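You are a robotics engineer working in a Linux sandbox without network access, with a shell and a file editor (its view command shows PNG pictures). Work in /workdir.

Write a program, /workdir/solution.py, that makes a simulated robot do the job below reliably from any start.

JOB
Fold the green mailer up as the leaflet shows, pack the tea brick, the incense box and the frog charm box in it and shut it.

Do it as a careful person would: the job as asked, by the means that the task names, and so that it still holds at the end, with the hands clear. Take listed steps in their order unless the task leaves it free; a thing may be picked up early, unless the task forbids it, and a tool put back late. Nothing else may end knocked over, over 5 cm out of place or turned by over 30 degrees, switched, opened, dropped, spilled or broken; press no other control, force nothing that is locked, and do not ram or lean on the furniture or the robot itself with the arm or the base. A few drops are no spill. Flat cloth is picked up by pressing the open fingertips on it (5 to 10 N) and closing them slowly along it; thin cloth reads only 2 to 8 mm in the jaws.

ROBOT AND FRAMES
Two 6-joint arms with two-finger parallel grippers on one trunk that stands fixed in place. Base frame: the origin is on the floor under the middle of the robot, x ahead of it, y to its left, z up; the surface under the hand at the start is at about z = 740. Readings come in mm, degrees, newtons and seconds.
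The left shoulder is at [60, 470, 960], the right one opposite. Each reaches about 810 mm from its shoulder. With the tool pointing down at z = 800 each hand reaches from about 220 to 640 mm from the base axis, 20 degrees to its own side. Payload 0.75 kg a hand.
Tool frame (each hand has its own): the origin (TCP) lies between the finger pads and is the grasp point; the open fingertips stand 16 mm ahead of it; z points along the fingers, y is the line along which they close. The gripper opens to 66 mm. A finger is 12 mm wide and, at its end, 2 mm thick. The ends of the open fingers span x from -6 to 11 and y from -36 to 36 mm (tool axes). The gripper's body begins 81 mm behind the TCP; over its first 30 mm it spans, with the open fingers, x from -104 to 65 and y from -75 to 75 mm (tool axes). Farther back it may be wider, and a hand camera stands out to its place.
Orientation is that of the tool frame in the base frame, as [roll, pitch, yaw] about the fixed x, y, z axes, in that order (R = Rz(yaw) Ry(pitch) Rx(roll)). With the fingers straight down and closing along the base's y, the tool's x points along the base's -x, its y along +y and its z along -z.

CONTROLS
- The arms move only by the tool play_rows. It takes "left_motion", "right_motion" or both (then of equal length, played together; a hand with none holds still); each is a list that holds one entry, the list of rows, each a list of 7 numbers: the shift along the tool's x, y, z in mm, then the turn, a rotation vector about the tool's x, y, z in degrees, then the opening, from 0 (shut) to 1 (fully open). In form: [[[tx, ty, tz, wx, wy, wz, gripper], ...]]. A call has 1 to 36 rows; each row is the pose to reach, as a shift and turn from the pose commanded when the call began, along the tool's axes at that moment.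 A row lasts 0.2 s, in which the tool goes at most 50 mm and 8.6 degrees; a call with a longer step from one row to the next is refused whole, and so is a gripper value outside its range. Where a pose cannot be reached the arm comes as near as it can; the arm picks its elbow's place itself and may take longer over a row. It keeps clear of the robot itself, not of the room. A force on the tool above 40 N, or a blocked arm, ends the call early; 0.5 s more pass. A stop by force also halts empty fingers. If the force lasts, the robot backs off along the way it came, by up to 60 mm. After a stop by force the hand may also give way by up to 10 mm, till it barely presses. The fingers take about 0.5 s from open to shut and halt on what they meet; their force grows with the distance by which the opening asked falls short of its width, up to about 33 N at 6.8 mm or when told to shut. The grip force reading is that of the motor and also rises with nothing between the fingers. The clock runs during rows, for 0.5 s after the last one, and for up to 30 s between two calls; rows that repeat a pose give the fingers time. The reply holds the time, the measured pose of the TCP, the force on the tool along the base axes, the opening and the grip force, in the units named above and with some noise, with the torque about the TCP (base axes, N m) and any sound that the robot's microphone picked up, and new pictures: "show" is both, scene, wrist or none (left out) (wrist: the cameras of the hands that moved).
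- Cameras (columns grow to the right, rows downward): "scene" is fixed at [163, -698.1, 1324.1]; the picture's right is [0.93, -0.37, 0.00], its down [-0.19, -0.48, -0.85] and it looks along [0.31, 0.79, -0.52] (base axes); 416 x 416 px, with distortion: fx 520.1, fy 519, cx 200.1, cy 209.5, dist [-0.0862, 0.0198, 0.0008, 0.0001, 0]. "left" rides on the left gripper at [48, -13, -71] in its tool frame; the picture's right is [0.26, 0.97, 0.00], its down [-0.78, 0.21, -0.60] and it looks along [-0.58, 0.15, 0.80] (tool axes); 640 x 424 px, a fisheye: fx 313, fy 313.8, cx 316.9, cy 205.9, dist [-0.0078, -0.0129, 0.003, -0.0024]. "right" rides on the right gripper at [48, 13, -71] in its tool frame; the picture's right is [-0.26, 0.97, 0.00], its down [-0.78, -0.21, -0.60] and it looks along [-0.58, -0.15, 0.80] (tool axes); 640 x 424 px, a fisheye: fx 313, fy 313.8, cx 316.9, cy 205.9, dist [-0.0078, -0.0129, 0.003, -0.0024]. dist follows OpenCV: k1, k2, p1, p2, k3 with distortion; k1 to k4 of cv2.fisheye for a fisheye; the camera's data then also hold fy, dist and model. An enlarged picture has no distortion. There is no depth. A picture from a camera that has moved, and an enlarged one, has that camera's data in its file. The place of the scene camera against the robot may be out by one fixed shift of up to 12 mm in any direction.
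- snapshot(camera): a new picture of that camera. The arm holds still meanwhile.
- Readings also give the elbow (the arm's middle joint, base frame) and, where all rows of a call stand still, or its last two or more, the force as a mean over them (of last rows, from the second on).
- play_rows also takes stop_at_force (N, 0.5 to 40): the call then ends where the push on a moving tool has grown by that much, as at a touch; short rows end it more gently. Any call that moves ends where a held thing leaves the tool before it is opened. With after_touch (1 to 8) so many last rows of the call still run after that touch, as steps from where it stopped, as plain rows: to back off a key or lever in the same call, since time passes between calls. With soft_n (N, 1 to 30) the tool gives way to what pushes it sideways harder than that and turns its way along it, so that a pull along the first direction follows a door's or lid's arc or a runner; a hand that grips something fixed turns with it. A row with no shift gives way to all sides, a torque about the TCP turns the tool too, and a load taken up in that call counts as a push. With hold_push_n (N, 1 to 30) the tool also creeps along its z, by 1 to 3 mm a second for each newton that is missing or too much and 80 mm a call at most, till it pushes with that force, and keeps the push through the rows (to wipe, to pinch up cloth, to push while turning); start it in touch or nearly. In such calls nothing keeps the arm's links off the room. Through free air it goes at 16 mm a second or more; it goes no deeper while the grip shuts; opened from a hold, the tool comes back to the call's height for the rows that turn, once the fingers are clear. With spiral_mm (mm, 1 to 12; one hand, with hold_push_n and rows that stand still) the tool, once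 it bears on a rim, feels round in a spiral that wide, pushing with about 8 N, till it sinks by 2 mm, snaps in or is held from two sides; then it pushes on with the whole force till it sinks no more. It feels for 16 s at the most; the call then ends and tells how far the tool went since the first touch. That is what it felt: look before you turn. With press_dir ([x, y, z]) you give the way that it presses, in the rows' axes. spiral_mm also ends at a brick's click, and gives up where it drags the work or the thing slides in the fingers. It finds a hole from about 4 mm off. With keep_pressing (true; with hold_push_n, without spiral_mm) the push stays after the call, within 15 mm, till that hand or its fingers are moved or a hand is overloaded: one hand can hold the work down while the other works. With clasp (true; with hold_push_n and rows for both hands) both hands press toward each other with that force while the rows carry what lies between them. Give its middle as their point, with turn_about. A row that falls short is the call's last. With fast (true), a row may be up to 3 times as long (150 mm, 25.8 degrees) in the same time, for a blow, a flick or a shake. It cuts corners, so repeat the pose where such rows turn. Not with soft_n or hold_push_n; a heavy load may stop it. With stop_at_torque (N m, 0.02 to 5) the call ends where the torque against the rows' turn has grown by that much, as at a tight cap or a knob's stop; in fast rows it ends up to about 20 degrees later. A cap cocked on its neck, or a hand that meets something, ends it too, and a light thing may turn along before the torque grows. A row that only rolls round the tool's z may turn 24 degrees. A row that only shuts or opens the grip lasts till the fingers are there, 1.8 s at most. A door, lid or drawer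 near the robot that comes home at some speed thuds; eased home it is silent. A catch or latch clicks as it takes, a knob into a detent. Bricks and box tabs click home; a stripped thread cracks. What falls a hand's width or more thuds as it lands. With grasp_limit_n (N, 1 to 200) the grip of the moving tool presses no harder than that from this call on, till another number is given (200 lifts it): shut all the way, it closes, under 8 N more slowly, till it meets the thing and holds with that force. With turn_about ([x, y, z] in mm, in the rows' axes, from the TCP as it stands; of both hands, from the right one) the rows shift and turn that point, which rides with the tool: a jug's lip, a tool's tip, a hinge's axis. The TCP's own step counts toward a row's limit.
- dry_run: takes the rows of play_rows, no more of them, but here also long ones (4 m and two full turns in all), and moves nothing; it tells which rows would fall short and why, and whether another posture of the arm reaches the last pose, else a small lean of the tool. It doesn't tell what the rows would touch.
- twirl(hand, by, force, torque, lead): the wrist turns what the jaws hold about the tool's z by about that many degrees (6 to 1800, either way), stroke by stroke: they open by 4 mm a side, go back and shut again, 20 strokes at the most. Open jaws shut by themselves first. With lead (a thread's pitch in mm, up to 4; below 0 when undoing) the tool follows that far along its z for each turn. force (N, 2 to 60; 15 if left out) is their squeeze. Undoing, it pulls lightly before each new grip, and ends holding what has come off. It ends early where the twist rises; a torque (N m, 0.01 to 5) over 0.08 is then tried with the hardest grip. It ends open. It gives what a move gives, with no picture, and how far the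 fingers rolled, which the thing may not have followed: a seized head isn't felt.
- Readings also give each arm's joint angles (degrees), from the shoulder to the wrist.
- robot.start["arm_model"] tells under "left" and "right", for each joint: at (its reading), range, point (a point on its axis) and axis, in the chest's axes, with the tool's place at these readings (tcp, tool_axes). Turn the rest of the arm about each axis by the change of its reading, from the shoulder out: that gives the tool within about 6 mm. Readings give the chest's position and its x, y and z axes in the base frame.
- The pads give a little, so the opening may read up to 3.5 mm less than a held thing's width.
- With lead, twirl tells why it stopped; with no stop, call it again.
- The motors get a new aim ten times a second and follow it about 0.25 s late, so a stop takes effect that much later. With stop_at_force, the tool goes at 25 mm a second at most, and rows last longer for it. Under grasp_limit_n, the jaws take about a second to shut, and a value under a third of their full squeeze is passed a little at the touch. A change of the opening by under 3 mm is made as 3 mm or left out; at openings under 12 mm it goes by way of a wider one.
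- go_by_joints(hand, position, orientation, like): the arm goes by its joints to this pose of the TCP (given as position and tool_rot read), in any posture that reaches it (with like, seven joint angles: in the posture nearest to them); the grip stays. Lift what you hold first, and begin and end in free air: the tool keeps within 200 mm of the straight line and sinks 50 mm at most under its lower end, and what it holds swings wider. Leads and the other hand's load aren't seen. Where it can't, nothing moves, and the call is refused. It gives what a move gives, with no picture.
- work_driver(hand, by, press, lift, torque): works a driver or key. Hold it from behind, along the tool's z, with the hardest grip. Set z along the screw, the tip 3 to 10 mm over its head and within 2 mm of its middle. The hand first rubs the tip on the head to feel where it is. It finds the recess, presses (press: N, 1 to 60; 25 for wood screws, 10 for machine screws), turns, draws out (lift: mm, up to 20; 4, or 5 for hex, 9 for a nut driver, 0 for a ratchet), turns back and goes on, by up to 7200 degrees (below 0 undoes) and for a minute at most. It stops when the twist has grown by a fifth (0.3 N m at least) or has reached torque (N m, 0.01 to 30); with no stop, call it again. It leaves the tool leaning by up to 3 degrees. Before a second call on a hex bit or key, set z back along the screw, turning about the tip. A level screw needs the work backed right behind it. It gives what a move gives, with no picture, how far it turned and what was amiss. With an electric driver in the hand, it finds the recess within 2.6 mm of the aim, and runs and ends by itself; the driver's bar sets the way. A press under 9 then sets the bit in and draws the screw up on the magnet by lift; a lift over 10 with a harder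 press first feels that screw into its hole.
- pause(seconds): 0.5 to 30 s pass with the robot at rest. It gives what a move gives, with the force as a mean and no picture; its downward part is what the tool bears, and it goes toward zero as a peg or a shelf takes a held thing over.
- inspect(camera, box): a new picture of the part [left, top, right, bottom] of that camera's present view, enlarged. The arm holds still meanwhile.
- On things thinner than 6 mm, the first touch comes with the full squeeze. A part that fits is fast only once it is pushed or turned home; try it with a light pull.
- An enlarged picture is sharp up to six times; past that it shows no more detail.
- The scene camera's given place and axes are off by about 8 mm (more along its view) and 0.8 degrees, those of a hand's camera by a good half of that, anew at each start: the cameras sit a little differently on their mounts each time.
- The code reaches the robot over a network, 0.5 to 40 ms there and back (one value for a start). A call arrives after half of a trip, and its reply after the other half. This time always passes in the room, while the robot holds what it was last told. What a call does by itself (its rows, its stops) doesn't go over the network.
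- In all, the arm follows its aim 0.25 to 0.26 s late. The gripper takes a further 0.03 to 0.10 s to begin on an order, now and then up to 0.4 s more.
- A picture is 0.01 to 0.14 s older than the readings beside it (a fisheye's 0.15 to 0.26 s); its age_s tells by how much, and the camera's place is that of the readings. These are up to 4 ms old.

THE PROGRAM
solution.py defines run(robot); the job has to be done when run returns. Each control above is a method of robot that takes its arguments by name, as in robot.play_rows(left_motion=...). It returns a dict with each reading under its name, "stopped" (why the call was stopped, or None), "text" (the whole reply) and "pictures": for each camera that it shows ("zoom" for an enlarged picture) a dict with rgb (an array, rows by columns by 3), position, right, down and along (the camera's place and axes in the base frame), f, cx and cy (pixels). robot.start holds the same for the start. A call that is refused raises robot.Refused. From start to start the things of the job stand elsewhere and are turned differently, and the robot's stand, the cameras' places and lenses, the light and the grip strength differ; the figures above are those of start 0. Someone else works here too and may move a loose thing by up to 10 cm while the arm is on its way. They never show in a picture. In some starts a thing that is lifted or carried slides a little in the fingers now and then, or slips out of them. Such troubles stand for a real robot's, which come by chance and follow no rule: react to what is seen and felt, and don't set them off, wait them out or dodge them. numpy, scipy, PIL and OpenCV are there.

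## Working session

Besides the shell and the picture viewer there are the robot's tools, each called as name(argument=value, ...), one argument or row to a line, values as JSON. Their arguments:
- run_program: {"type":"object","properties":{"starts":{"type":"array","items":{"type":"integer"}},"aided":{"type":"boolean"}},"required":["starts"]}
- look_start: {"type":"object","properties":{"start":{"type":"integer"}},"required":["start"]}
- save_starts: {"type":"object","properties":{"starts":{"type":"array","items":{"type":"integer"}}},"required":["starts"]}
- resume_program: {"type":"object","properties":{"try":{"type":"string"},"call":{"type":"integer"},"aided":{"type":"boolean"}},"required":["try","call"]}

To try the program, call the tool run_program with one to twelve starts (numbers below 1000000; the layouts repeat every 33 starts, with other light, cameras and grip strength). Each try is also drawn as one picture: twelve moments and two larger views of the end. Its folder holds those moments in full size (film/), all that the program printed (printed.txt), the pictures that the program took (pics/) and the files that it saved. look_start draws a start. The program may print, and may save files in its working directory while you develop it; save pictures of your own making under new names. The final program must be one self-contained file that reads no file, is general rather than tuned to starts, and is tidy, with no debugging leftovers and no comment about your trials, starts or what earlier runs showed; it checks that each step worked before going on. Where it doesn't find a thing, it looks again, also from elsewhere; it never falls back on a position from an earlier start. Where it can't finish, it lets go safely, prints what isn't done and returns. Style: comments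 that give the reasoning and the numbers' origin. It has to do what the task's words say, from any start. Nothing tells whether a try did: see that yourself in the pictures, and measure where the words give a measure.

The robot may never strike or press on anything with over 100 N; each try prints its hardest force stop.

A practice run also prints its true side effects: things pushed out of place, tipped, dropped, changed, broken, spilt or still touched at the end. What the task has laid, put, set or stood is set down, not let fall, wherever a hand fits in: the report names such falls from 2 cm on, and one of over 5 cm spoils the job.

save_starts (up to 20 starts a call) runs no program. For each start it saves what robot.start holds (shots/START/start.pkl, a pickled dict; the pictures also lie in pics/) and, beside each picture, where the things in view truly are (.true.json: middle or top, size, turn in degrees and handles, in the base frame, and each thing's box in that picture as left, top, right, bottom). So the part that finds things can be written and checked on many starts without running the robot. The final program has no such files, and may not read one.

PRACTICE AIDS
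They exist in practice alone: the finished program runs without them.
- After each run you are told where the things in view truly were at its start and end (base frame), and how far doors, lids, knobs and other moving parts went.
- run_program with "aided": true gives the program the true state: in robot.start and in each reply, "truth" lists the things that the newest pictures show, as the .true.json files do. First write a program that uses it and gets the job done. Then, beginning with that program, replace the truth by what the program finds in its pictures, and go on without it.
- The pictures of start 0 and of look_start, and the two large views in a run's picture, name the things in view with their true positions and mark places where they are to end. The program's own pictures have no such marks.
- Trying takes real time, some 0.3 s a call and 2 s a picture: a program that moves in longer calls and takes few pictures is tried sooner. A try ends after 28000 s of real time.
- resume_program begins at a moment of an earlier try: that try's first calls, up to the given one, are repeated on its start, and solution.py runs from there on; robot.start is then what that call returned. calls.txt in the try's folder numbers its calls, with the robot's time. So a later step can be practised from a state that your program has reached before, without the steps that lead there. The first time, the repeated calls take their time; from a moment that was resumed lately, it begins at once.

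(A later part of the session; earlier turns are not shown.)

```bash
cd /workdir; ls; ls src; wc -l src/*.py; cat src/mk.sh; ls runs 2>/dev/null | tail -5
```

```text
__pycache__
dev
pics
runs
shots
solution.py
src
start0
tmp
a_math.py
b_arm.py
c_card.py
d_see.py
dry.py
e_move.py
f_job.py
g_fold.py
mk.sh
t1.py
t2.py
t3.py
t4.py
z_dev.py
   70 src/a_math.py
  152 src/b_arm.py
   99 src/c_card.py
  174 src/d_see.py
   28 src/dry.py
  222 src/e_move.py
   30 src/f_job.py
  181 src/g_fold.py
    4 src/t1.py
    9 src/t2.py
   21 src/t3.py
   21 src/t4.py
   61 src/z_dev.py
 1072 total
#!/bin/bash
# mk.sh trial.py  (ST=run/name embeds the marked states of those runs);  mk.sh alone builds the final program
cd /workdir/src; cat [a-y]_*.py > ../solution.py
if [ -n "$1" ]; then
  if [ -n "$ST" ]; then python3 - >> ../solution.py <<PY
import glob,sys,os
run,name='$ST'.split('/'); F=[f for r in run.split(',') for f in sorted(glob.glob(f'/workdir/runs/{r}*/state_{name}.pkl'))]
print('STATE=',[open(f,'rb').read() for f in F])
for f in F: d=os.path.dirname(f); print(os.path.basename(d),[l.strip() for l in open(d+'/marks.txt') if l.split()[0]==name],file=sys.stderr)
PY
  fi
  cat z_dev.py "$@" >> ../solution.py
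fi
python3 -m py_compile ../solution.py
029_start22
030_start22
031_start22
032_start22
033_start22
```

```bash
cd /workdir/src; cat a_math.py b_arm.py c_card.py
```

```text
import itertools

import cv2
import numpy as np
from scipy.optimize import least_squares
from scipy.spatial.transform import Rotation

# Units are mm, degrees and newtons throughout.
X, Y, UP = np.eye(3)
NONE = np.zeros(3)
TABLE = 740.0


class Trouble(Exception):
    """A step did not work; the text says what is amiss."""


def vec(*numbers):
    return np.array(numbers, float)


def sin(angle):
    return np.sin(np.radians(angle))


def cos(angle):
    return np.cos(np.radians(angle))


def atan2(y, x):
    return np.degrees(np.arctan2(y, x))


def wrap(angle):
    return (angle + 180) % 360 - 180


def norm(v):
    return float(np.linalg.norm(v))


def turn(vector):
    return Rotation.from_rotvec(np.radians(vector)).as_matrix()


def turn_of(matrix):
    return np.degrees(Rotation.from_matrix(matrix).as_rotvec())


def ry(angle):
    c, s = cos(angle), sin(angle)
    return np.array([[c, 0, s], [0, 1, 0], [-s, 0, c]])


def rz(angle):
    c, s = cos(angle), sin(angle)
    return np.array([[c, -s, 0], [s, c, 0], [0, 0, 1]])


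def upright(yaw, lean_x=0, lean_y=0):
    """A tool that points down with its camera looking toward `yaw` (it closes across that way),
    then leant so that the wrist goes toward +x and +y by the given angles."""
    return turn([-lean_y, lean_x, 0]) @ rz(yaw) @ ry(180)


def steps(first, last, most):
    """Values after `first` up to `last`, at most `most` apart."""
    return np.linspace(first, last, int(np.ceil(abs(last - first) / most - 1e-9)) + 1)[1:]


# ---------------------------------------------------------------------------------------------------------------
# Arms and hands

# The hand in its tool frame, measured in the cameras' pictures. A finger tapers: for each z, its least and
# greatest x and its thickness. The blocks are the finger rail, the motor, the two cameras and the wrist.
TIP = vec(3.5, 0, 16)
FINGER = np.array([(-72, -23, 24, 31), (-62, -23, 24, 31), (-50, -31, 32, 27), (-41, -27, 28, 26), (-29, -22, 21, 23),
                   (-14, -14.5, 16, 16.5), (4, -6, 11, 8), (10, -2.5, 8, 4.5), (16, .5, 6.5, 1.5)])
BLOCKS = np.array([[(-30, -79, -98), (30, 79, -72)], [(-42, -36, -135), (35, 36, -72)],
                   [(35, -24, -92), (63, 24, -70)], [(-118, -23, -130), (-75, 23, -97)],
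                   [(-85, -20, -136), (-40, 20, -110)], [(-30, -30, -230), (30, 30, -135)]], float)
# The trunk's deck overhangs the near edge of the table: how far it juts out, and its lower and upper side.
DECK = (175, 815, 855)


def block_points(low, high, spacing=12):
    axes = [np.linspace(a, b, int((b - a) / spacing) + 2) for a, b in zip(low, high)]
    points = np.stack(np.meshgrid(*axes, indexing='ij'), -1).reshape(-1, 3)
    return points[((points == low) | (points == high)).any(1)]


BODY_POINTS = np.vstack([block_points(*block) for block in BLOCKS])
FINGER_POINTS = np.array([(x, y, z) for z, a, b, t in FINGER for x in np.linspace(a, b, 4) for y in (0, t / 2, t)])


def hand_points(tcp, axes, grip):
    finger = FINGER_POINTS + 33 * grip * Y
    return np.vstack([finger, finger * [1, -1, 1], BODY_POINTS]) @ axes.T + tcp


def hand_distance(tcp, axes, grip, points):
    """How near the given points come to a hand; 0 where one is inside it, and 50 at most."""
    local = (points - tcp) @ axes
    local = local[(np.abs(local + (28, 0, 107)) < (140, 130, 173)).all(1)]
    if not len(local):
        return 50.0
    outside = np.maximum(np.abs(local - BLOCKS.mean(1)[:, None]) - np.diff(BLOCKS, axis=1) / 2, 0)
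    body = np.sqrt(np.einsum('bpk,bpk->bp', outside, outside).min())
    x, y, z = local[:, 0], np.abs(local[:, 1]) - 33 * grip, local[:, 2]
    low, high, thick = (np.interp(z, FINGER[:, 0], FINGER[:, k]) for k in (1, 2, 3))
    gaps = np.c_[.9 * np.maximum(low - x, x - high), np.maximum(-y, .9 * (y - thick)), np.maximum(z - 16, -72 - z)]
    return min(body, np.linalg.norm(np.maximum(gaps, 0), axis=1).min(), 50.0)


def deck_distance(points):
    front, low, high = DECK
    above = np.maximum(points[:, 2] - high, low - points[:, 2])
    return np.hypot(np.maximum(points[:, 0] - front, 0), np.maximum(above, 0)).min()


class Arm:
    """One arm: its kinematics, its calibration and what it was last told."""

    REAL = [0, 1, 3, 4, 5, 6]  # the third of the seven joints listed is fixed

    def __init__(self, start, name):
        model = start['arm_model'][name]
        points = np.array(model['point'])[self.REAL]
        self.name, self.sign = name, 1 if name == 'left' else -1
        self.limits = np.array(model['range'])[self.REAL]
        self.shoulder = points[1] + np.round(start['chest position'])
        upper = points[2] - points[1]
        self.upper, self.fore = norm(upper), norm(points[4] - points[2])
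        self.reach = norm(model['tcp'] - points[4])
        self.kink = atan2(norm(upper[:2]), upper[2]) - model['at'][1]
        # What the readings are off by: six joint zeros, the arm's foot, the camera's place and its turn.
        self.errors = np.zeros(15)
        self.read(start)
        self.goal, self.sent = self.q.copy(), self.q.copy()
        self.grip, self.push, self.heading = self.gap / 66, NONE, np.zeros(6)

    def chain(self, q):
        """TCP, tool axes, and a point and the axis of each joint."""
        waist = rz(-self.sign * q[0])
        forearm = waist @ ry(q[1] + q[2])
        rolled = forearm @ rz(-self.sign * q[3])
        tool = rolled @ ry(q[4]) @ rz(-self.sign * q[5])
        elbow = self.shoulder + self.upper * waist @ vec(sin(q[1] + self.kink), 0, cos(q[1] + self.kink))
        wrist = elbow + self.fore * forearm[:, 2]
        points = np.array([self.shoulder, self.shoulder, elbow, wrist, wrist, wrist])
        axes = np.array([-self.sign * UP, waist[:, 1], waist[:, 1], -self.sign * forearm[:, 2], rolled[:, 1],
                         -self.sign * tool[:, 2]])
        return wrist + self.reach * tool[:, 2], tool, points, axes

    def jacobian(self, q):
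        tcp, _, points, axes = self.chain(q)
        return np.vstack([np.radians(np.cross(axes, tcp - points).T), axes.T])

    def read(self, reply):
        """Take the readings over. The pose is given more finely than the joints, so it refines them."""
        if self.name + '_position' not in reply:
            return
        q = np.array(reply[self.name + '_joint angles'])[self.REAL]
        tcp, tool = self.chain(q)[:2]
        seen = Rotation.from_euler('xyz', reply[self.name + '_tool_rot'], degrees=True).as_matrix()
        miss = np.r_[reply[self.name + '_position'] - tcp, turn_of(seen @ tool.T)]
        weight = vec(10, 10, 10, 20, 20, 20)
        system = np.vstack([self.jacobian(q) * weight[:, None], 30 * np.eye(6)])
        self.q = q + np.linalg.lstsq(system, np.r_[miss * weight, np.zeros(6)], rcond=None)[0]
        self.gap = reply[self.name + '_finger_gap']
        self.force = np.array(reply[self.name + '_wrist_force'])

    def pose(self, q, errors=None):
        """Where the TCP and its axes truly are when the joints read q."""
        errors = self.errors if errors is None else errors
        tcp, tool = self.chain(q + errors[:6])[:2]
        return tcp + errors[6:9], tool

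    def postures(self, tcp, tool):
        """The joint readings that give this true pose: none, or the wrist bent either way."""
        to_wrist = tcp - self.errors[6:9] - self.reach * tool[:, 2] - self.shoulder
        span, bearing = norm(to_wrist), atan2(to_wrist[1], to_wrist[0])
        if span > self.upper + self.fore - 2 or span < 100:
            return []
        slope = atan2(norm(to_wrist[:2]), to_wrist[2])
        upper = slope - np.degrees(np.arccos((self.upper ** 2 + span ** 2 - self.fore ** 2) / (2 * self.upper * span)))
        fore = slope + np.degrees(np.arccos((self.fore ** 2 + span ** 2 - self.upper ** 2) / (2 * self.fore * span)))
        rest = (rz(bearing) @ ry(fore)).T @ tool
        roll, bend = atan2(rest[1, 2], rest[0, 2]), atan2(norm(rest[:2, 2]), rest[2, 2])
        spin = atan2(rest[2, 1], -rest[2, 0])
        found = [vec(-self.sign * bearing, upper - self.kink, fore - upper + self.kink, -self.sign * wrap(roll + half),
                     way * bend, -self.sign * wrap(spin + half)) - self.errors[:6] for half, way in ((0, 1), (180, -1))]
        return [q for q in found if self.margin(q) > 1]

    def margin(self, q):
        return min((q - self.limits[:, 0]).min(), (self.limits[:, 1] - q).min())

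    def ease(self, q):
        """Degrees to spare before a joint's stop, or the stretched elbow or wrist, where control gets poor."""
        return min(self.margin(q) + 15, abs(q[4]), q[2] - self.kink)

    def command(self, q):
        """The joints to ask for so that the soft arm comes to rest at q and exerts self.push.

        Sag, friction band and stiffness (N m per degree) are fitted to the gap between commands and readings.
        """
        tcp, _, points, axes = self.chain(q)
        at_wrist, at_tcp = (-(np.cross(p - points, UP) * axes).sum(1) for p in (points[4], tcp))
        sag = vec(0, -1.22 * at_wrist[1] / 400, -.33 * at_wrist[2] / 250, -.0023 * at_tcp[3], -.001 * at_tcp[4], 0)
        band = vec(.18, 1.05 * at_wrist[1] / 400, .4 * at_wrist[2] / 250, .15, .25, .15)
        torque = np.cross(axes, tcp - points) @ self.push / 1000
        return q + sag + band * self.heading + torque / vec(2.5, 3.4, 4, 1.3, 1.4, .5)

    def camera(self, picture, q, errors=None):
        """A picture of the hand's camera, with the camera put where it truly was."""
        errors = self.errors if errors is None else errors
        (read_at, read_axes), (at, axes) = self.chain(q)[:2], self.pose(q, errors)
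        change = axes @ turn(errors[12:]) @ read_axes.T
        place = at + axes @ (read_axes.T @ (picture['position'] - read_at) + errors[9:12])
        return dict(picture, position=place, **{k: change @ picture[k] for k in ('right', 'down', 'along')})


# ---------------------------------------------------------------------------------------------------------------
# The mailer
#
# Its frame has the origin on the table under the middle of the base, x toward the lid and y to the left. The
# die-cut was measured in enlarged pictures of the flat blank. The card is 3 mm thick and hinges about its middle.

CARD = 3.0
WALL, LID, TUCK, TUCK_END = 50.5, 117.6, 215.0, 277.7  # creases and end along x
EAR, WING, SIDE, TOP, INNER, INNER_END = 84.9, 77.1, 88.3, 155.2, 162.1, 228.1  # and along y


def both(half):
    return half + [(x, -y) for x, y in half[::-1]]


def mirrored(outline, x=1, y=1):
    return [(a * x, b * y) for a, b in outline][::x * y]


def die_cut():
    """For each panel: the one it hangs on, the way from that to it, its crease's distance that way, its outline."""
    ear = [(116, EAR), (114.6, 106.7), (99.8, 132.1), (58, 132.1), (54.1, 128.2), (53.8, EAR)]
    wing = [(210.2, WING), (189.2, 135.8), (162, 135.8), (138.9, 115.7), (126.6, 99.5), (121.3, 85.1), (120.3, WING)]
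    panels = {
        'base': (None, X, 0, both([(WALL, SIDE), (-WALL, SIDE)])),
        'front': ('base', -X, WALL, both([(-WALL, 86), (-117.8, 86), (-117.8, 10.8), (-110, 7.7), (-107, 2)])),
        'back': ('base', X, WALL, both([(LID, 86), (WALL, 86)])),
        'lid': ('back', X, LID, both([(TUCK, 78.1), (LID, 78.1)])),
        'tuck': ('lid', X, TUCK, both([(TUCK_END, 51.1), (274.6, 61.4), (266.3, 69.6), (255.8, 72.8), (TUCK, 72.8)]))}
    for s in (1, -1):
        panels['front ear', s] = ('front', s * Y, EAR, mirrored(ear, -1, s))
        panels['back ear', s] = ('back', s * Y, EAR, mirrored(ear, 1, s))
        panels['wing', s] = ('lid', s * Y, WING, mirrored(wing, 1, s))
        panels['side', s] = ('base', s * Y, SIDE, mirrored([(52, SIDE), (52, TOP), (-52, TOP), (-52, SIDE)], 1, s))
        panels['top', s] = (('side', s), s * Y, TOP, mirrored([(48, TOP), (48, INNER), (-48, INNER), (-48, TOP)], 1, s))
        panels['inner', s] = (('top', s), s * Y, INNER, mirrored(
            [(48, INNER), (45, INNER_END), (9, INNER_END), (8, 231.2), (-8, 231.2), (-9, INNER_END), (-45, INNER_END),
             (-48, INNER)], 1, s))
    return {name: (parent, way, crease, np.c_[outline, np.full(len(outline), CARD / 2)])
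            for name, (parent, way, crease, outline) in panels.items()}


def fill(outline, spacing=7):
    """Points over a flat panel and along its edges."""
    low, high = outline.min(0), outline.max(0)
    contour = outline[:, :2].astype(np.float32)
    inside = [(x, y, CARD / 2) for x in np.arange(low[0], high[0], spacing) for y in np.arange(low[1], high[1], spacing)
              if cv2.pointPolygonTest(contour, (x, y), False) > 0]
    edges = [np.linspace(a, b, int(norm(b - a) / spacing) + 2) for a, b in zip(outline, np.roll(outline, -1, 0))]
    return np.vstack([np.reshape(inside, (-1, 3))] + edges)


PANELS = die_cut()
PANEL_POINTS = {name: fill(panel[3]) for name, panel in PANELS.items()}


def folded(folds, axes=np.eye(3), shift=NONE):
    """For each panel the turn and shift that take it from the flat blank to its place."""
    placed = {None: (axes, shift)}
    for name, (parent, way, crease, _) in PANELS.items():
        axes, shift = placed[parent]
        hinge, fold = way * crease + UP * CARD / 2, turn(np.cross(way, UP) * folds.get(name, 0))
        placed[name] = axes @ fold, shift + axes @ (hinge - fold @ hinge)
    return placed


def set_after(angle):
    """Where a crease comes to rest after being bent this far: it keeps a good half, beyond the first 10 degrees."""
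    return .57 * max(angle - 10, 0)


class Mailer:
    """Where the mailer lies and how far each crease is folded."""

    def __init__(self, x, y, yaw, folds=()):
        self.x, self.y, self.yaw = x, y, yaw
        self.folds = {**dict.fromkeys(PANELS, 0.0), **dict(folds)}

    @property
    def origin(self):
        return vec(self.x, self.y, TABLE)

    def changed(self, changes):
        """A copy with other values for 'x', 'y', 'yaw' or folds."""
        place = [changes.get(k, getattr(self, k)) for k in ('x', 'y', 'yaw')]
        return Mailer(*place, {name: changes.get(name, fold) for name, fold in self.folds.items()})

    def value(self, key):
        return self.folds[key] if key in self.folds else getattr(self, key)

    def placements(self):
        return folded(self.folds, rz(self.yaw), self.origin)

    def cloud(self, without=()):
        placed = self.placements()
        return np.vstack([points @ placed[name][0].T + placed[name][1] for name, points in PANEL_POINTS.items()
                          if name not in without])
```

```bash
cd /workdir/src; cat d_see.py e_move.py
```

```text
# ---------------------------------------------------------------------------------------------------------------
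# Seeing the mailer

def project(picture, points):
    """Pixels of points given in the base frame."""
    offset = np.atleast_2d(points) - picture['position']
    x, y, z = (offset @ picture[k] for k in ('right', 'down', 'along'))
    k = picture.get('dist')
    if picture.get('model') == 'fisheye':
        radius = np.hypot(x, y) + 1e-9
        angle = np.arctan2(radius, z)
        inner = np.minimum(angle, 1.3) ** 2  # the lens's polynomial means nothing outside the picture
        scale = angle * (1 + inner * (k[0] + inner * (k[1] + inner * (k[2] + inner * k[3])))) / radius
        u, v = x * scale, y * scale
    else:
        u, v = x / np.maximum(z, 1), y / np.maximum(z, 1)
        if k is not None:
            square = np.minimum(u * u + v * v, 1)
            scale = 1 + square * (k[0] + square * k[1])
            u, v = u * scale, v * scale
    return np.c_[picture['f'] * u + picture['cx'], picture.get('fy', picture['f']) * v + picture['cy']]


def developed(picture):
    """The picture with two more layers: how green and how bright each pixel is."""
    rgb = cv2.GaussianBlur(picture['rgb'].astype(np.float32), (0, 0), .7) + 6
    return dict(picture, green=2 * rgb[..., 1] / (rgb[..., 0] + rgb[..., 2]) - 1, bright=rgb.mean(2))


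def sample(layer, pixels, outside=-1.):
    pixels = pixels.astype(np.float32)
    rows = pixels.reshape(-1, 1, 2) if pixels.ndim == 2 else pixels
    found = cv2.remap(layer, rows[..., 0], rows[..., 1], cv2.INTER_LINEAR, borderValue=outside)
    return found.reshape(pixels.shape[:-1])


def shifted(picture, change):
    spin = turn(change[3:])
    return dict(picture, position=picture['position'] + change[:3],
                **{k: spin @ picture[k] for k in ('right', 'down', 'along')})


def search_blank(pictures, cell=4):
    """The flat blank's rough place: the best match of its shape with the green seen on the table."""
    x, y = np.meshgrid(np.arange(-200, 960, cell), np.arange(-640, 640, cell), indexing='ij')
    ground = np.stack([x, y, np.full(x.shape, TABLE + CARD)], -1).reshape(-1, 3)
    votes = np.zeros(x.shape, np.float32)
    for picture in pictures:
        pixels = project(picture, ground).reshape(*x.shape, 2)
        green, bright = sample(picture['green'], pixels), sample(picture['bright'], pixels)
        votes += np.where(green > .25, 1, np.where(bright > 90, -1, 0))  # the dark arms tell nothing
    votes = np.clip(votes / 2, -1, 1)
    half, best = 320 // cell, (-1e9,)
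    for yaw in range(-180, 180, 3):
        shape = np.zeros((2 * half + 1,) * 2, np.float32)
        for panel in PANELS.values():
            cv2.fillPoly(shape, [np.int32((panel[3] @ rz(yaw).T)[:, 1::-1] / cell + half + .5)], 1)
        shape = 2 * shape - cv2.dilate(shape, np.ones((13, 13)))
        _, score, _, (column, row) = cv2.minMaxLoc(cv2.matchTemplate(votes, shape, cv2.TM_CCORR) / np.abs(shape).sum())
        best = max(best, (score, x[row + half, 0], y[0, column + half], yaw))
    return Mailer(*map(float, best[1:])), best[0]


def edge_samples(outline, spacing=3):
    """Points along a panel's edges, and the edges' directions."""
    found = []
    for a, b in zip(outline, np.roll(outline, -1, 0)):
        length = norm(b - a)
        if length > 6:
            along = (b - a) / length
            found += [(a + s * along, along) for s in np.linspace(2, length - 2, int(length / spacing))]
    return np.array(found)


PANEL_EDGES = {name: edge_samples(panel[3]) for name, panel in PANELS.items()}


def skyline(picture, mailer):
    """Where the model's green meets the background: panels, points on the flat blank, pixels, outward normals."""
    mask = np.zeros(picture['green'].shape, np.float32)
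    names, flat, pixels, normals = [], [], [], []
    placed = mailer.placements()
    for name in PANELS:
        axes, shift = placed[name]
        face = UP * CARD / 2 * np.sign((picture['position'] - shift) @ axes[:, 2] - CARD / 2)
        points, along = PANEL_EDGES[name][:, 0] + face, PANEL_EDGES[name][:, 1]
        at, ahead, outside = (project(picture, (points + step) @ axes.T + shift)
                              for step in (0, along, np.cross(along, UP)))
        cv2.fillPoly(mask, [np.int32(at * 8)], 1, shift=3)
        normal = (ahead - at)[:, ::-1] * [1, -1]
        normal *= (np.sign(((outside - at) * normal).sum(1)) / (np.linalg.norm(normal, axis=1) + 1e-9))[:, None]
        names += [list(PANELS).index(name)] * len(at)
        flat.append(points), pixels.append(at), normals.append(normal)
    flat, pixels, normals = map(np.vstack, (flat, pixels, normals))
    across = sample(mask, pixels[:, None] + normals[:, None] * vec(-4, 2.5, 5, 8)[:, None])
    keep = (across[:, 0] > .5) & (np.abs(across[:, 1:]).max(1) < .1)
    return np.array(names)[keep], flat[keep], pixels[keep], normals[keep]


def match_skyline(picture, mailer, span):
    """Pairs points of the model's skyline with the nearest step from green to table within `span` pixels."""
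    names, flat, pixels, normals = skyline(picture, mailer)
    is_green = picture['green'] > .25
    if not len(names) or is_green.sum() < 200:
        return names[:0], flat[:0], pixels[:0], normals[:0]
    level, light = np.median(picture['green'][is_green]), np.median(picture['bright'][is_green])
    walk = np.arange(-span - 3, span + 3.1, .5)
    line = pixels[:, None] + normals[:, None] * walk[:, None]
    green, bright = sample(picture['green'], line) / level, sample(picture['bright'], line) / light
    # Half the card's greenness marks the edge; 3 pixels on it must be neither green nor the dark of a hand.
    step = ((green[:, 6:-7] > .5) & (green[:, 7:-6] <= .5) & (green[:, :-13] > .7) & (green[:, 13:] < .3)
            & (bright[:, 13:] > .8))
    nearest = np.where(step, np.abs(walk[6:-7]), 1e9).argmin(1)
    rows = np.arange(len(names))
    before, after = green[rows, nearest + 6], green[rows, nearest + 7]
    found = pixels + normals * (walk[nearest + 6] + .5 * (before - .5) / np.maximum(before - after, 1e-6))[:, None]
    keep = step.any(1)
    return names[keep], flat[keep], found[keep], normals[keep]


def edge_misses(picture, mailer, matches):
    names, flat, found, normals = matches
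    placed = mailer.placements()
    axes, shift = (np.array([placed[name][k] for name in PANELS])[names] for k in (0, 1))
    return ((project(picture, np.einsum('nij,nj->ni', axes, flat) + shift) - found) * normals).sum(1)


def robust_fit(misses, first, span):
    return least_squares(misses, first, loss='soft_l1' if span > 8 else 'cauchy', f_scale=max(.7, span / 6))


def fit_camera(picture, mailer, spans):
    """The picture with its camera moved so that the model lies on the blank, or None if it won't."""
    change = np.zeros(6)
    for span in spans:
        matches = match_skyline(shifted(picture, change), mailer, span)
        if len(matches[0]) < 80:
            return None
        fit = robust_fit(lambda c: np.r_[edge_misses(shifted(picture, c), mailer, matches), c[:3] / 30, c[3:] / 8],
                         change, span)
        change = fit.x
    return shifted(picture, change) if np.median(np.abs(fit.fun)) < .4 else None


def fit_arms(views, mailer):
    """Finds the arms' errors and the blank's place from views (arm, joints, picture); returns the place and how
    many views of the worse arm agree with it."""
    arms = list({arm.name: arm for arm, _, _ in views}.values())
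    # How large each error may be: the wrist sags most, and the foot is tied loosely since only the gap between
    # the two arms matters.
    spread = np.tile([.5, .5, .5, 1.5, 3, .5, 8, 3, 2, 3, 3, 3, .5, .5, .5], len(arms))
    for spans in ((40, 25, 15, 8, 5, 3), (20, 10, 5, 3, 3)):
        fitted = [(arm, q, picture, fit_camera(arm.camera(picture, q), mailer, spans)) for arm, q, picture in views]
        fitted = [view for view in fitted if view[3]]

        def misses(values):
            errors = dict(zip(arms, values[3:].reshape(-1, 15)))
            spin, origin = rz(values[2] - mailer.yaw), vec(*values[:2], TABLE)
            found = []
            for arm, q, picture, seen in fitted:
                camera = arm.camera(picture, q, errors[arm])
                found += [camera['position'] - origin - spin @ (seen['position'] - mailer.origin),
                          120 * sum(np.cross(spin @ seen[k], camera[k]) for k in ('right', 'down', 'along'))]
            return np.r_[np.ravel(found), values[3:] / spread]

        first = np.r_[mailer.x, mailer.y, mailer.yaw, np.ravel([arm.errors for arm in arms])]
        fit = least_squares(misses, first, loss='soft_l1')
        for arm, errors in zip(arms, fit.x[3:].reshape(-1, 15)):
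            arm.errors = errors
        mailer = Mailer(*fit.x[:3])
    agree = np.abs(fit.fun[:6 * len(fitted)]).reshape(-1, 6).max(1) < 4
    return mailer, min(sum(ok and view[0] is arm for ok, view in zip(agree, fitted)) for arm in arms)


# ---------------------------------------------------------------------------------------------------------------
# Moving the hands

class Pose:
    """A hand's pose in the mailer's frame: the point midway between the fingertips, the tool's axes, the opening
    (0 to 1) and the force that the hand is to exert."""

    def __init__(self, at, axes, grip=0., push=NONE):
        self.at, self.axes, self.grip, self.push = np.array(at, float), axes, grip, np.array(push, float)

    def moved(self, step=NONE, **changes):
        return Pose(**{**vars(self), 'at': self.at + step, **changes})

    def turned(self, point, vector):
        spin = turn(vector)
        return Pose(point + spin @ (self.at - point), spin @ self.axes, self.grip, self.push)


def finger_at(point, axes, toward, grip=1., push=NONE):
    """The pose that puts the end of one finger's pad at `point`: the finger that the other lies `toward` from."""
    return Pose(point + axes[:, 1] * np.sign(axes[:, 1] @ toward) * 33 * grip, axes, grip, push)


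class Hands:
    """Moves the two hands. Poses are written for the left hand and side; face(-1) mirrors them for the right."""

    PARK = vec(5, -25, 125, 0, 75, 0)  # joints: folded up high over the arm's own side

    def __init__(self, robot):
        self.robot = robot
        self.arms = {1: Arm(robot.start, 'left'), -1: Arm(robot.start, 'right')}
        self.mailer, self.things = None, {}
        self.face(1)

    def face(self, side):
        self.side, self.mirror = side, np.diag([1., side, 1.])
        self.own, self.other = self.arms[side], self.arms[-side]

    def call(self, control, **arguments):
        reply = getattr(self.robot, control)(**arguments)
        for arm in self.arms.values():
            arm.read(reply)
        return reply

    def photo(self, arm):
        picture = developed(self.call('snapshot', camera=arm.name)['pictures'][arm.name])
        return arm, arm.q.copy(), picture

    @property
    def frame(self):
        return rz(self.mailer.yaw) @ self.mirror

    def to_base(self, pose):
        axes = self.frame @ pose.axes @ self.mirror
        return self.mailer.origin + self.frame @ pose.at - axes @ TIP, axes

    def pose_of(self, arm, q):
        tcp, axes = arm.pose(q)
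        return Pose(self.frame.T @ (tcp + axes @ TIP - self.mailer.origin), self.frame.T @ axes @ self.mirror,
                    arm.grip, self.frame.T @ arm.push)

    def where(self, arm):
        return self.pose_of(arm, arm.q)

    def aim(self, arm):
        return self.pose_of(arm, arm.goal)

    def anchor(self, arm):
        """Rows count from the pose last commanded; a move by joints to where the arm stands makes that known."""
        q = arm.q.copy()
        tcp, axes = arm.chain(q)[:2]
        self.call('go_by_joints', hand=arm.name, position=tcp.tolist(), like=np.insert(q, 2, 0).tolist(),
                  orientation=Rotation.from_matrix(axes).as_euler('xyz', degrees=True).tolist())
        arm.sent, arm.goal, arm.push = q, arm.q.copy(), NONE

    def track(self, arm, poses, speed=15, spin=5, q=None):
        """Rows (joints, opening, force) along straight lines through the poses, from the arm's goal or from q."""
        last, q = (self.aim(arm), arm.goal) if q is None else (poses[0], q)
        rows = []
        for pose in poses:
            change = turn_of(last.axes.T @ pose.axes)
            for k in steps(0, 1, 1 / max(1, norm(pose.at - last.at) / speed, norm(change) / spin)):
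                between = Pose(last.at + k * (pose.at - last.at), last.axes @ turn(k * change))
                nearby = [p for p in arm.postures(*self.to_base(between)) if np.abs(p - q).max() < 45]
                if not nearby:
                    raise Trouble(f'the {arm.name} hand cannot reach {between.at.round()}')
                q = nearby[0]
                rows.append((q, last.grip + k * (pose.grip - last.grip),
                             self.frame @ (last.push + k * (pose.push - last.push))))
            last = pose
        return rows

    def play(self, tracks):
        """Plays rows for one or both arms ({arm: rows}), after checking that the hands miss each other."""
        count = max(map(len, tracks.values()))
        tracks = {arm: rows + rows[-1:] * (count - len(rows)) for arm, rows in tracks.items()}
        for k in range(count):
            states = [tracks[arm][k] if arm in tracks else (arm.goal, arm.grip) for arm in self.arms.values()]
            left, right = [(*arm.pose(state[0]), state[1]) for arm, state in zip(self.arms.values(), states)]
            if hand_distance(*left, hand_points(*right)) < 3:
                raise Trouble('the hands would meet')
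        commands = {}
        for arm, rows in tracks.items():
            commands[arm], since = [(arm.sent, arm.grip)], arm.goal.copy()
            for arm.goal, grip, arm.push in rows:
                # Friction opposes the way that each joint last went.
                went = np.abs(arm.goal - since) > .08
                arm.heading[went], since[went] = np.sign(arm.goal - since)[went], arm.goal[went]
                commands[arm].append((arm.command(arm.goal), grip))
        # A row may go 50 mm and 8.6 degrees; longer ones are split, for both arms alike.
        rows = {arm: [] for arm in tracks}
        for k in range(count):
            ends = [(*arm.chain(c[k][0])[:2], *arm.chain(c[k + 1][0])[:2]) for arm, c in commands.items()]
            parts = max(1, *(max(norm(b - a) / 45, norm(turn_of(m.T @ n)) / 8) for a, m, b, n in ends))
            for arm, c in commands.items():
                rows[arm] += [(c[k][0] + s * (c[k + 1][0] - c[k][0]), c[k + 1][1]) for s in steps(0, 1, 1 / parts)]
        for first in range(0, len(rows[arm]), 36):
            motions = {}
            for arm in rows:
                start, axes = arm.chain(arm.sent)[:2]
                motion = []
                for arm.sent, arm.grip in rows[arm][first:first + 36]:
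                    tcp, tool = arm.chain(arm.sent)[:2]
                    motion.append(np.r_[axes.T @ (tcp - start), turn_of(axes.T @ tool), np.clip(arm.grip, 0, 1)].tolist())
                motions[arm.name + '_motion'] = [motion]
            reply = self.call('play_rows', **motions)
            if reply['stopped'] or 'short' in reply['text']:
                for arm in self.arms.values():
                    self.anchor(arm)
                raise Trouble(f'a move was cut short: {reply["stopped"] or "out of reach"}')

    def go(self, arm, *poses, speed=15, spin=5):
        self.play({arm: self.track(arm, poses, speed, spin)})

    def go_both(self, own, other, speed=15, spin=5):
        self.play({arm: self.track(arm, poses, speed, spin) for arm, poses in ((self.own, own), (self.other, other))})

    def obstacles(self, arm, without=()):
        """Points on all that the arm has to miss: the mailer, the other things and the other arm."""
        other = self.arms[-arm.sign]
        elbow, wrist = other.chain(other.goal)[2][2:4]
        clouds = [hand_points(*other.pose(other.goal), other.grip), *self.things.values()]
        clouds += [np.linspace(elbow, wrist, 15) + 30 * way for way in (X, -X, UP, -UP)]
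        return np.vstack(clouds + ([self.mailer.cloud(without)] if self.mailer else []))

    def room(self, arm, q, grip, cloud):
        """The hand's distance from the nearest obstacle, the deck and the table."""
        tcp, axes = arm.pose(q)
        points = hand_points(tcp, axes, grip)
        return min(hand_distance(tcp, axes, grip, cloud), deck_distance(points) - 8, points[:, 2].min() - TABLE)

    def swing(self, arm, q, grip):
        """Goes to the joints q through free air: directly, else by way of higher or parked postures."""
        cloud, wide = self.obstacles(arm), max(grip, arm.grip)
        need = min(25, *(.7 * self.room(arm, end, wide, cloud) for end in (arm.goal, q)))

        def raised(end, step):
            tcp, axes = arm.pose(end)
            return [p for p in arm.postures(tcp + step, axes) if p[4] * end[4] > 0]

        def leg(a, b):
            pace = np.abs((b - a) * [2.2, 2.2, 1.6, .9, 1, .8]).max()
            return [a + k * (b - a) for k in steps(0, 1, 6 / max(pace, 6))]

        ways = [vec(0, arm.sign * out, up) for up, out in ((50, 0), (100, 30), (60, 100), (170, 80))]
        starts, ends = ([[]] + [raised(end, way) for way in ways] for end in (arm.goal, q))
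        routes = sorted(itertools.product(range(5), repeat=2), key=sum)
        for middle, (first, last) in itertools.product(([], [self.PARK]), routes):
            stops = [arm.goal, *starts[first], *middle, *ends[last], q]
            route = [p for a, b in zip(stops, stops[1:]) for p in leg(a, b)]
            if all(self.room(arm, p, arm.grip + (grip - arm.grip) * k / len(route), cloud) >= need
                   for k, p in enumerate(route)):
                opening = np.linspace(arm.grip, grip, len(route) + 1)[1:]
                return self.play({arm: [(p, g, NONE) for p, g in zip(route, opening)]})
        raise Trouble(f'no free way for the {arm.name} hand')

    def rehearse(self, arm, poses):
        """The best posture for a stroke: degrees to spare along it, and its rows."""
        best = (0, None)
        for q in arm.postures(*self.to_base(poses[0])):
            try:
                rows = self.track(arm, poses, 25, 10, q)
            except Trouble:
                continue
            best = max(best, (min(arm.ease(row[0]) for row in rows), rows), key=lambda option: option[0])
        return best

    def approach(self, arm, poses):
        """Goes to the first of the poses, in the posture that suits the whole stroke."""
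        ease, rows = self.rehearse(arm, poses)
        if ease < 8:
            raise Trouble(f'the {arm.name} hand cannot make its stroke')
        self.swing(arm, rows[0][0], poses[0].grip)

    def park(self, arm):
        self.swing(arm, self.PARK, arm.grip)

    def sweep(self, arm, poses):
        """Points on all that the hand passes through in a stroke."""
        rows = self.rehearse(arm, poses)[1]
        if not rows:
            raise Trouble(f'the {arm.name} hand cannot make its stroke')
        points = np.vstack([hand_points(*arm.pose(q), grip) for q, grip, _ in rows])
        return points[np.unique(np.floor(points / 11), axis=0, return_index=True)[1]]

    def free_poses(self, arm, point, avoid):
        """Poses of the shut hand on a point of the card that keep clear of `avoid`: roomy, easy, upright ones first."""
        options = []
        for yaw, lean, way in itertools.product(range(0, 360, 30), (0, 12, 24, 34, 42), range(0, 360, 30)):
            pose = Pose(point, upright(yaw, lean * cos(way), lean * sin(way)))
            ease = max((arm.ease(q) for q in arm.postures(*self.to_base(pose))), default=0) if lean or not way else 0
            if ease > 20:
                options.append((.3 * min(ease, 45) - .15 * lean, pose))
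        options.sort(key=lambda option: -option[0])
        for need in (35, 22, 10):
            for _, pose in options:
                tcp, axes = self.to_base(pose)
                body = BODY_POINTS @ axes.T + tcp
                if deck_distance(body) > 22 and body[:, 2].min() > TABLE + 12 and hand_distance(tcp, axes, 0, avoid) > need:
                    yield pose
```

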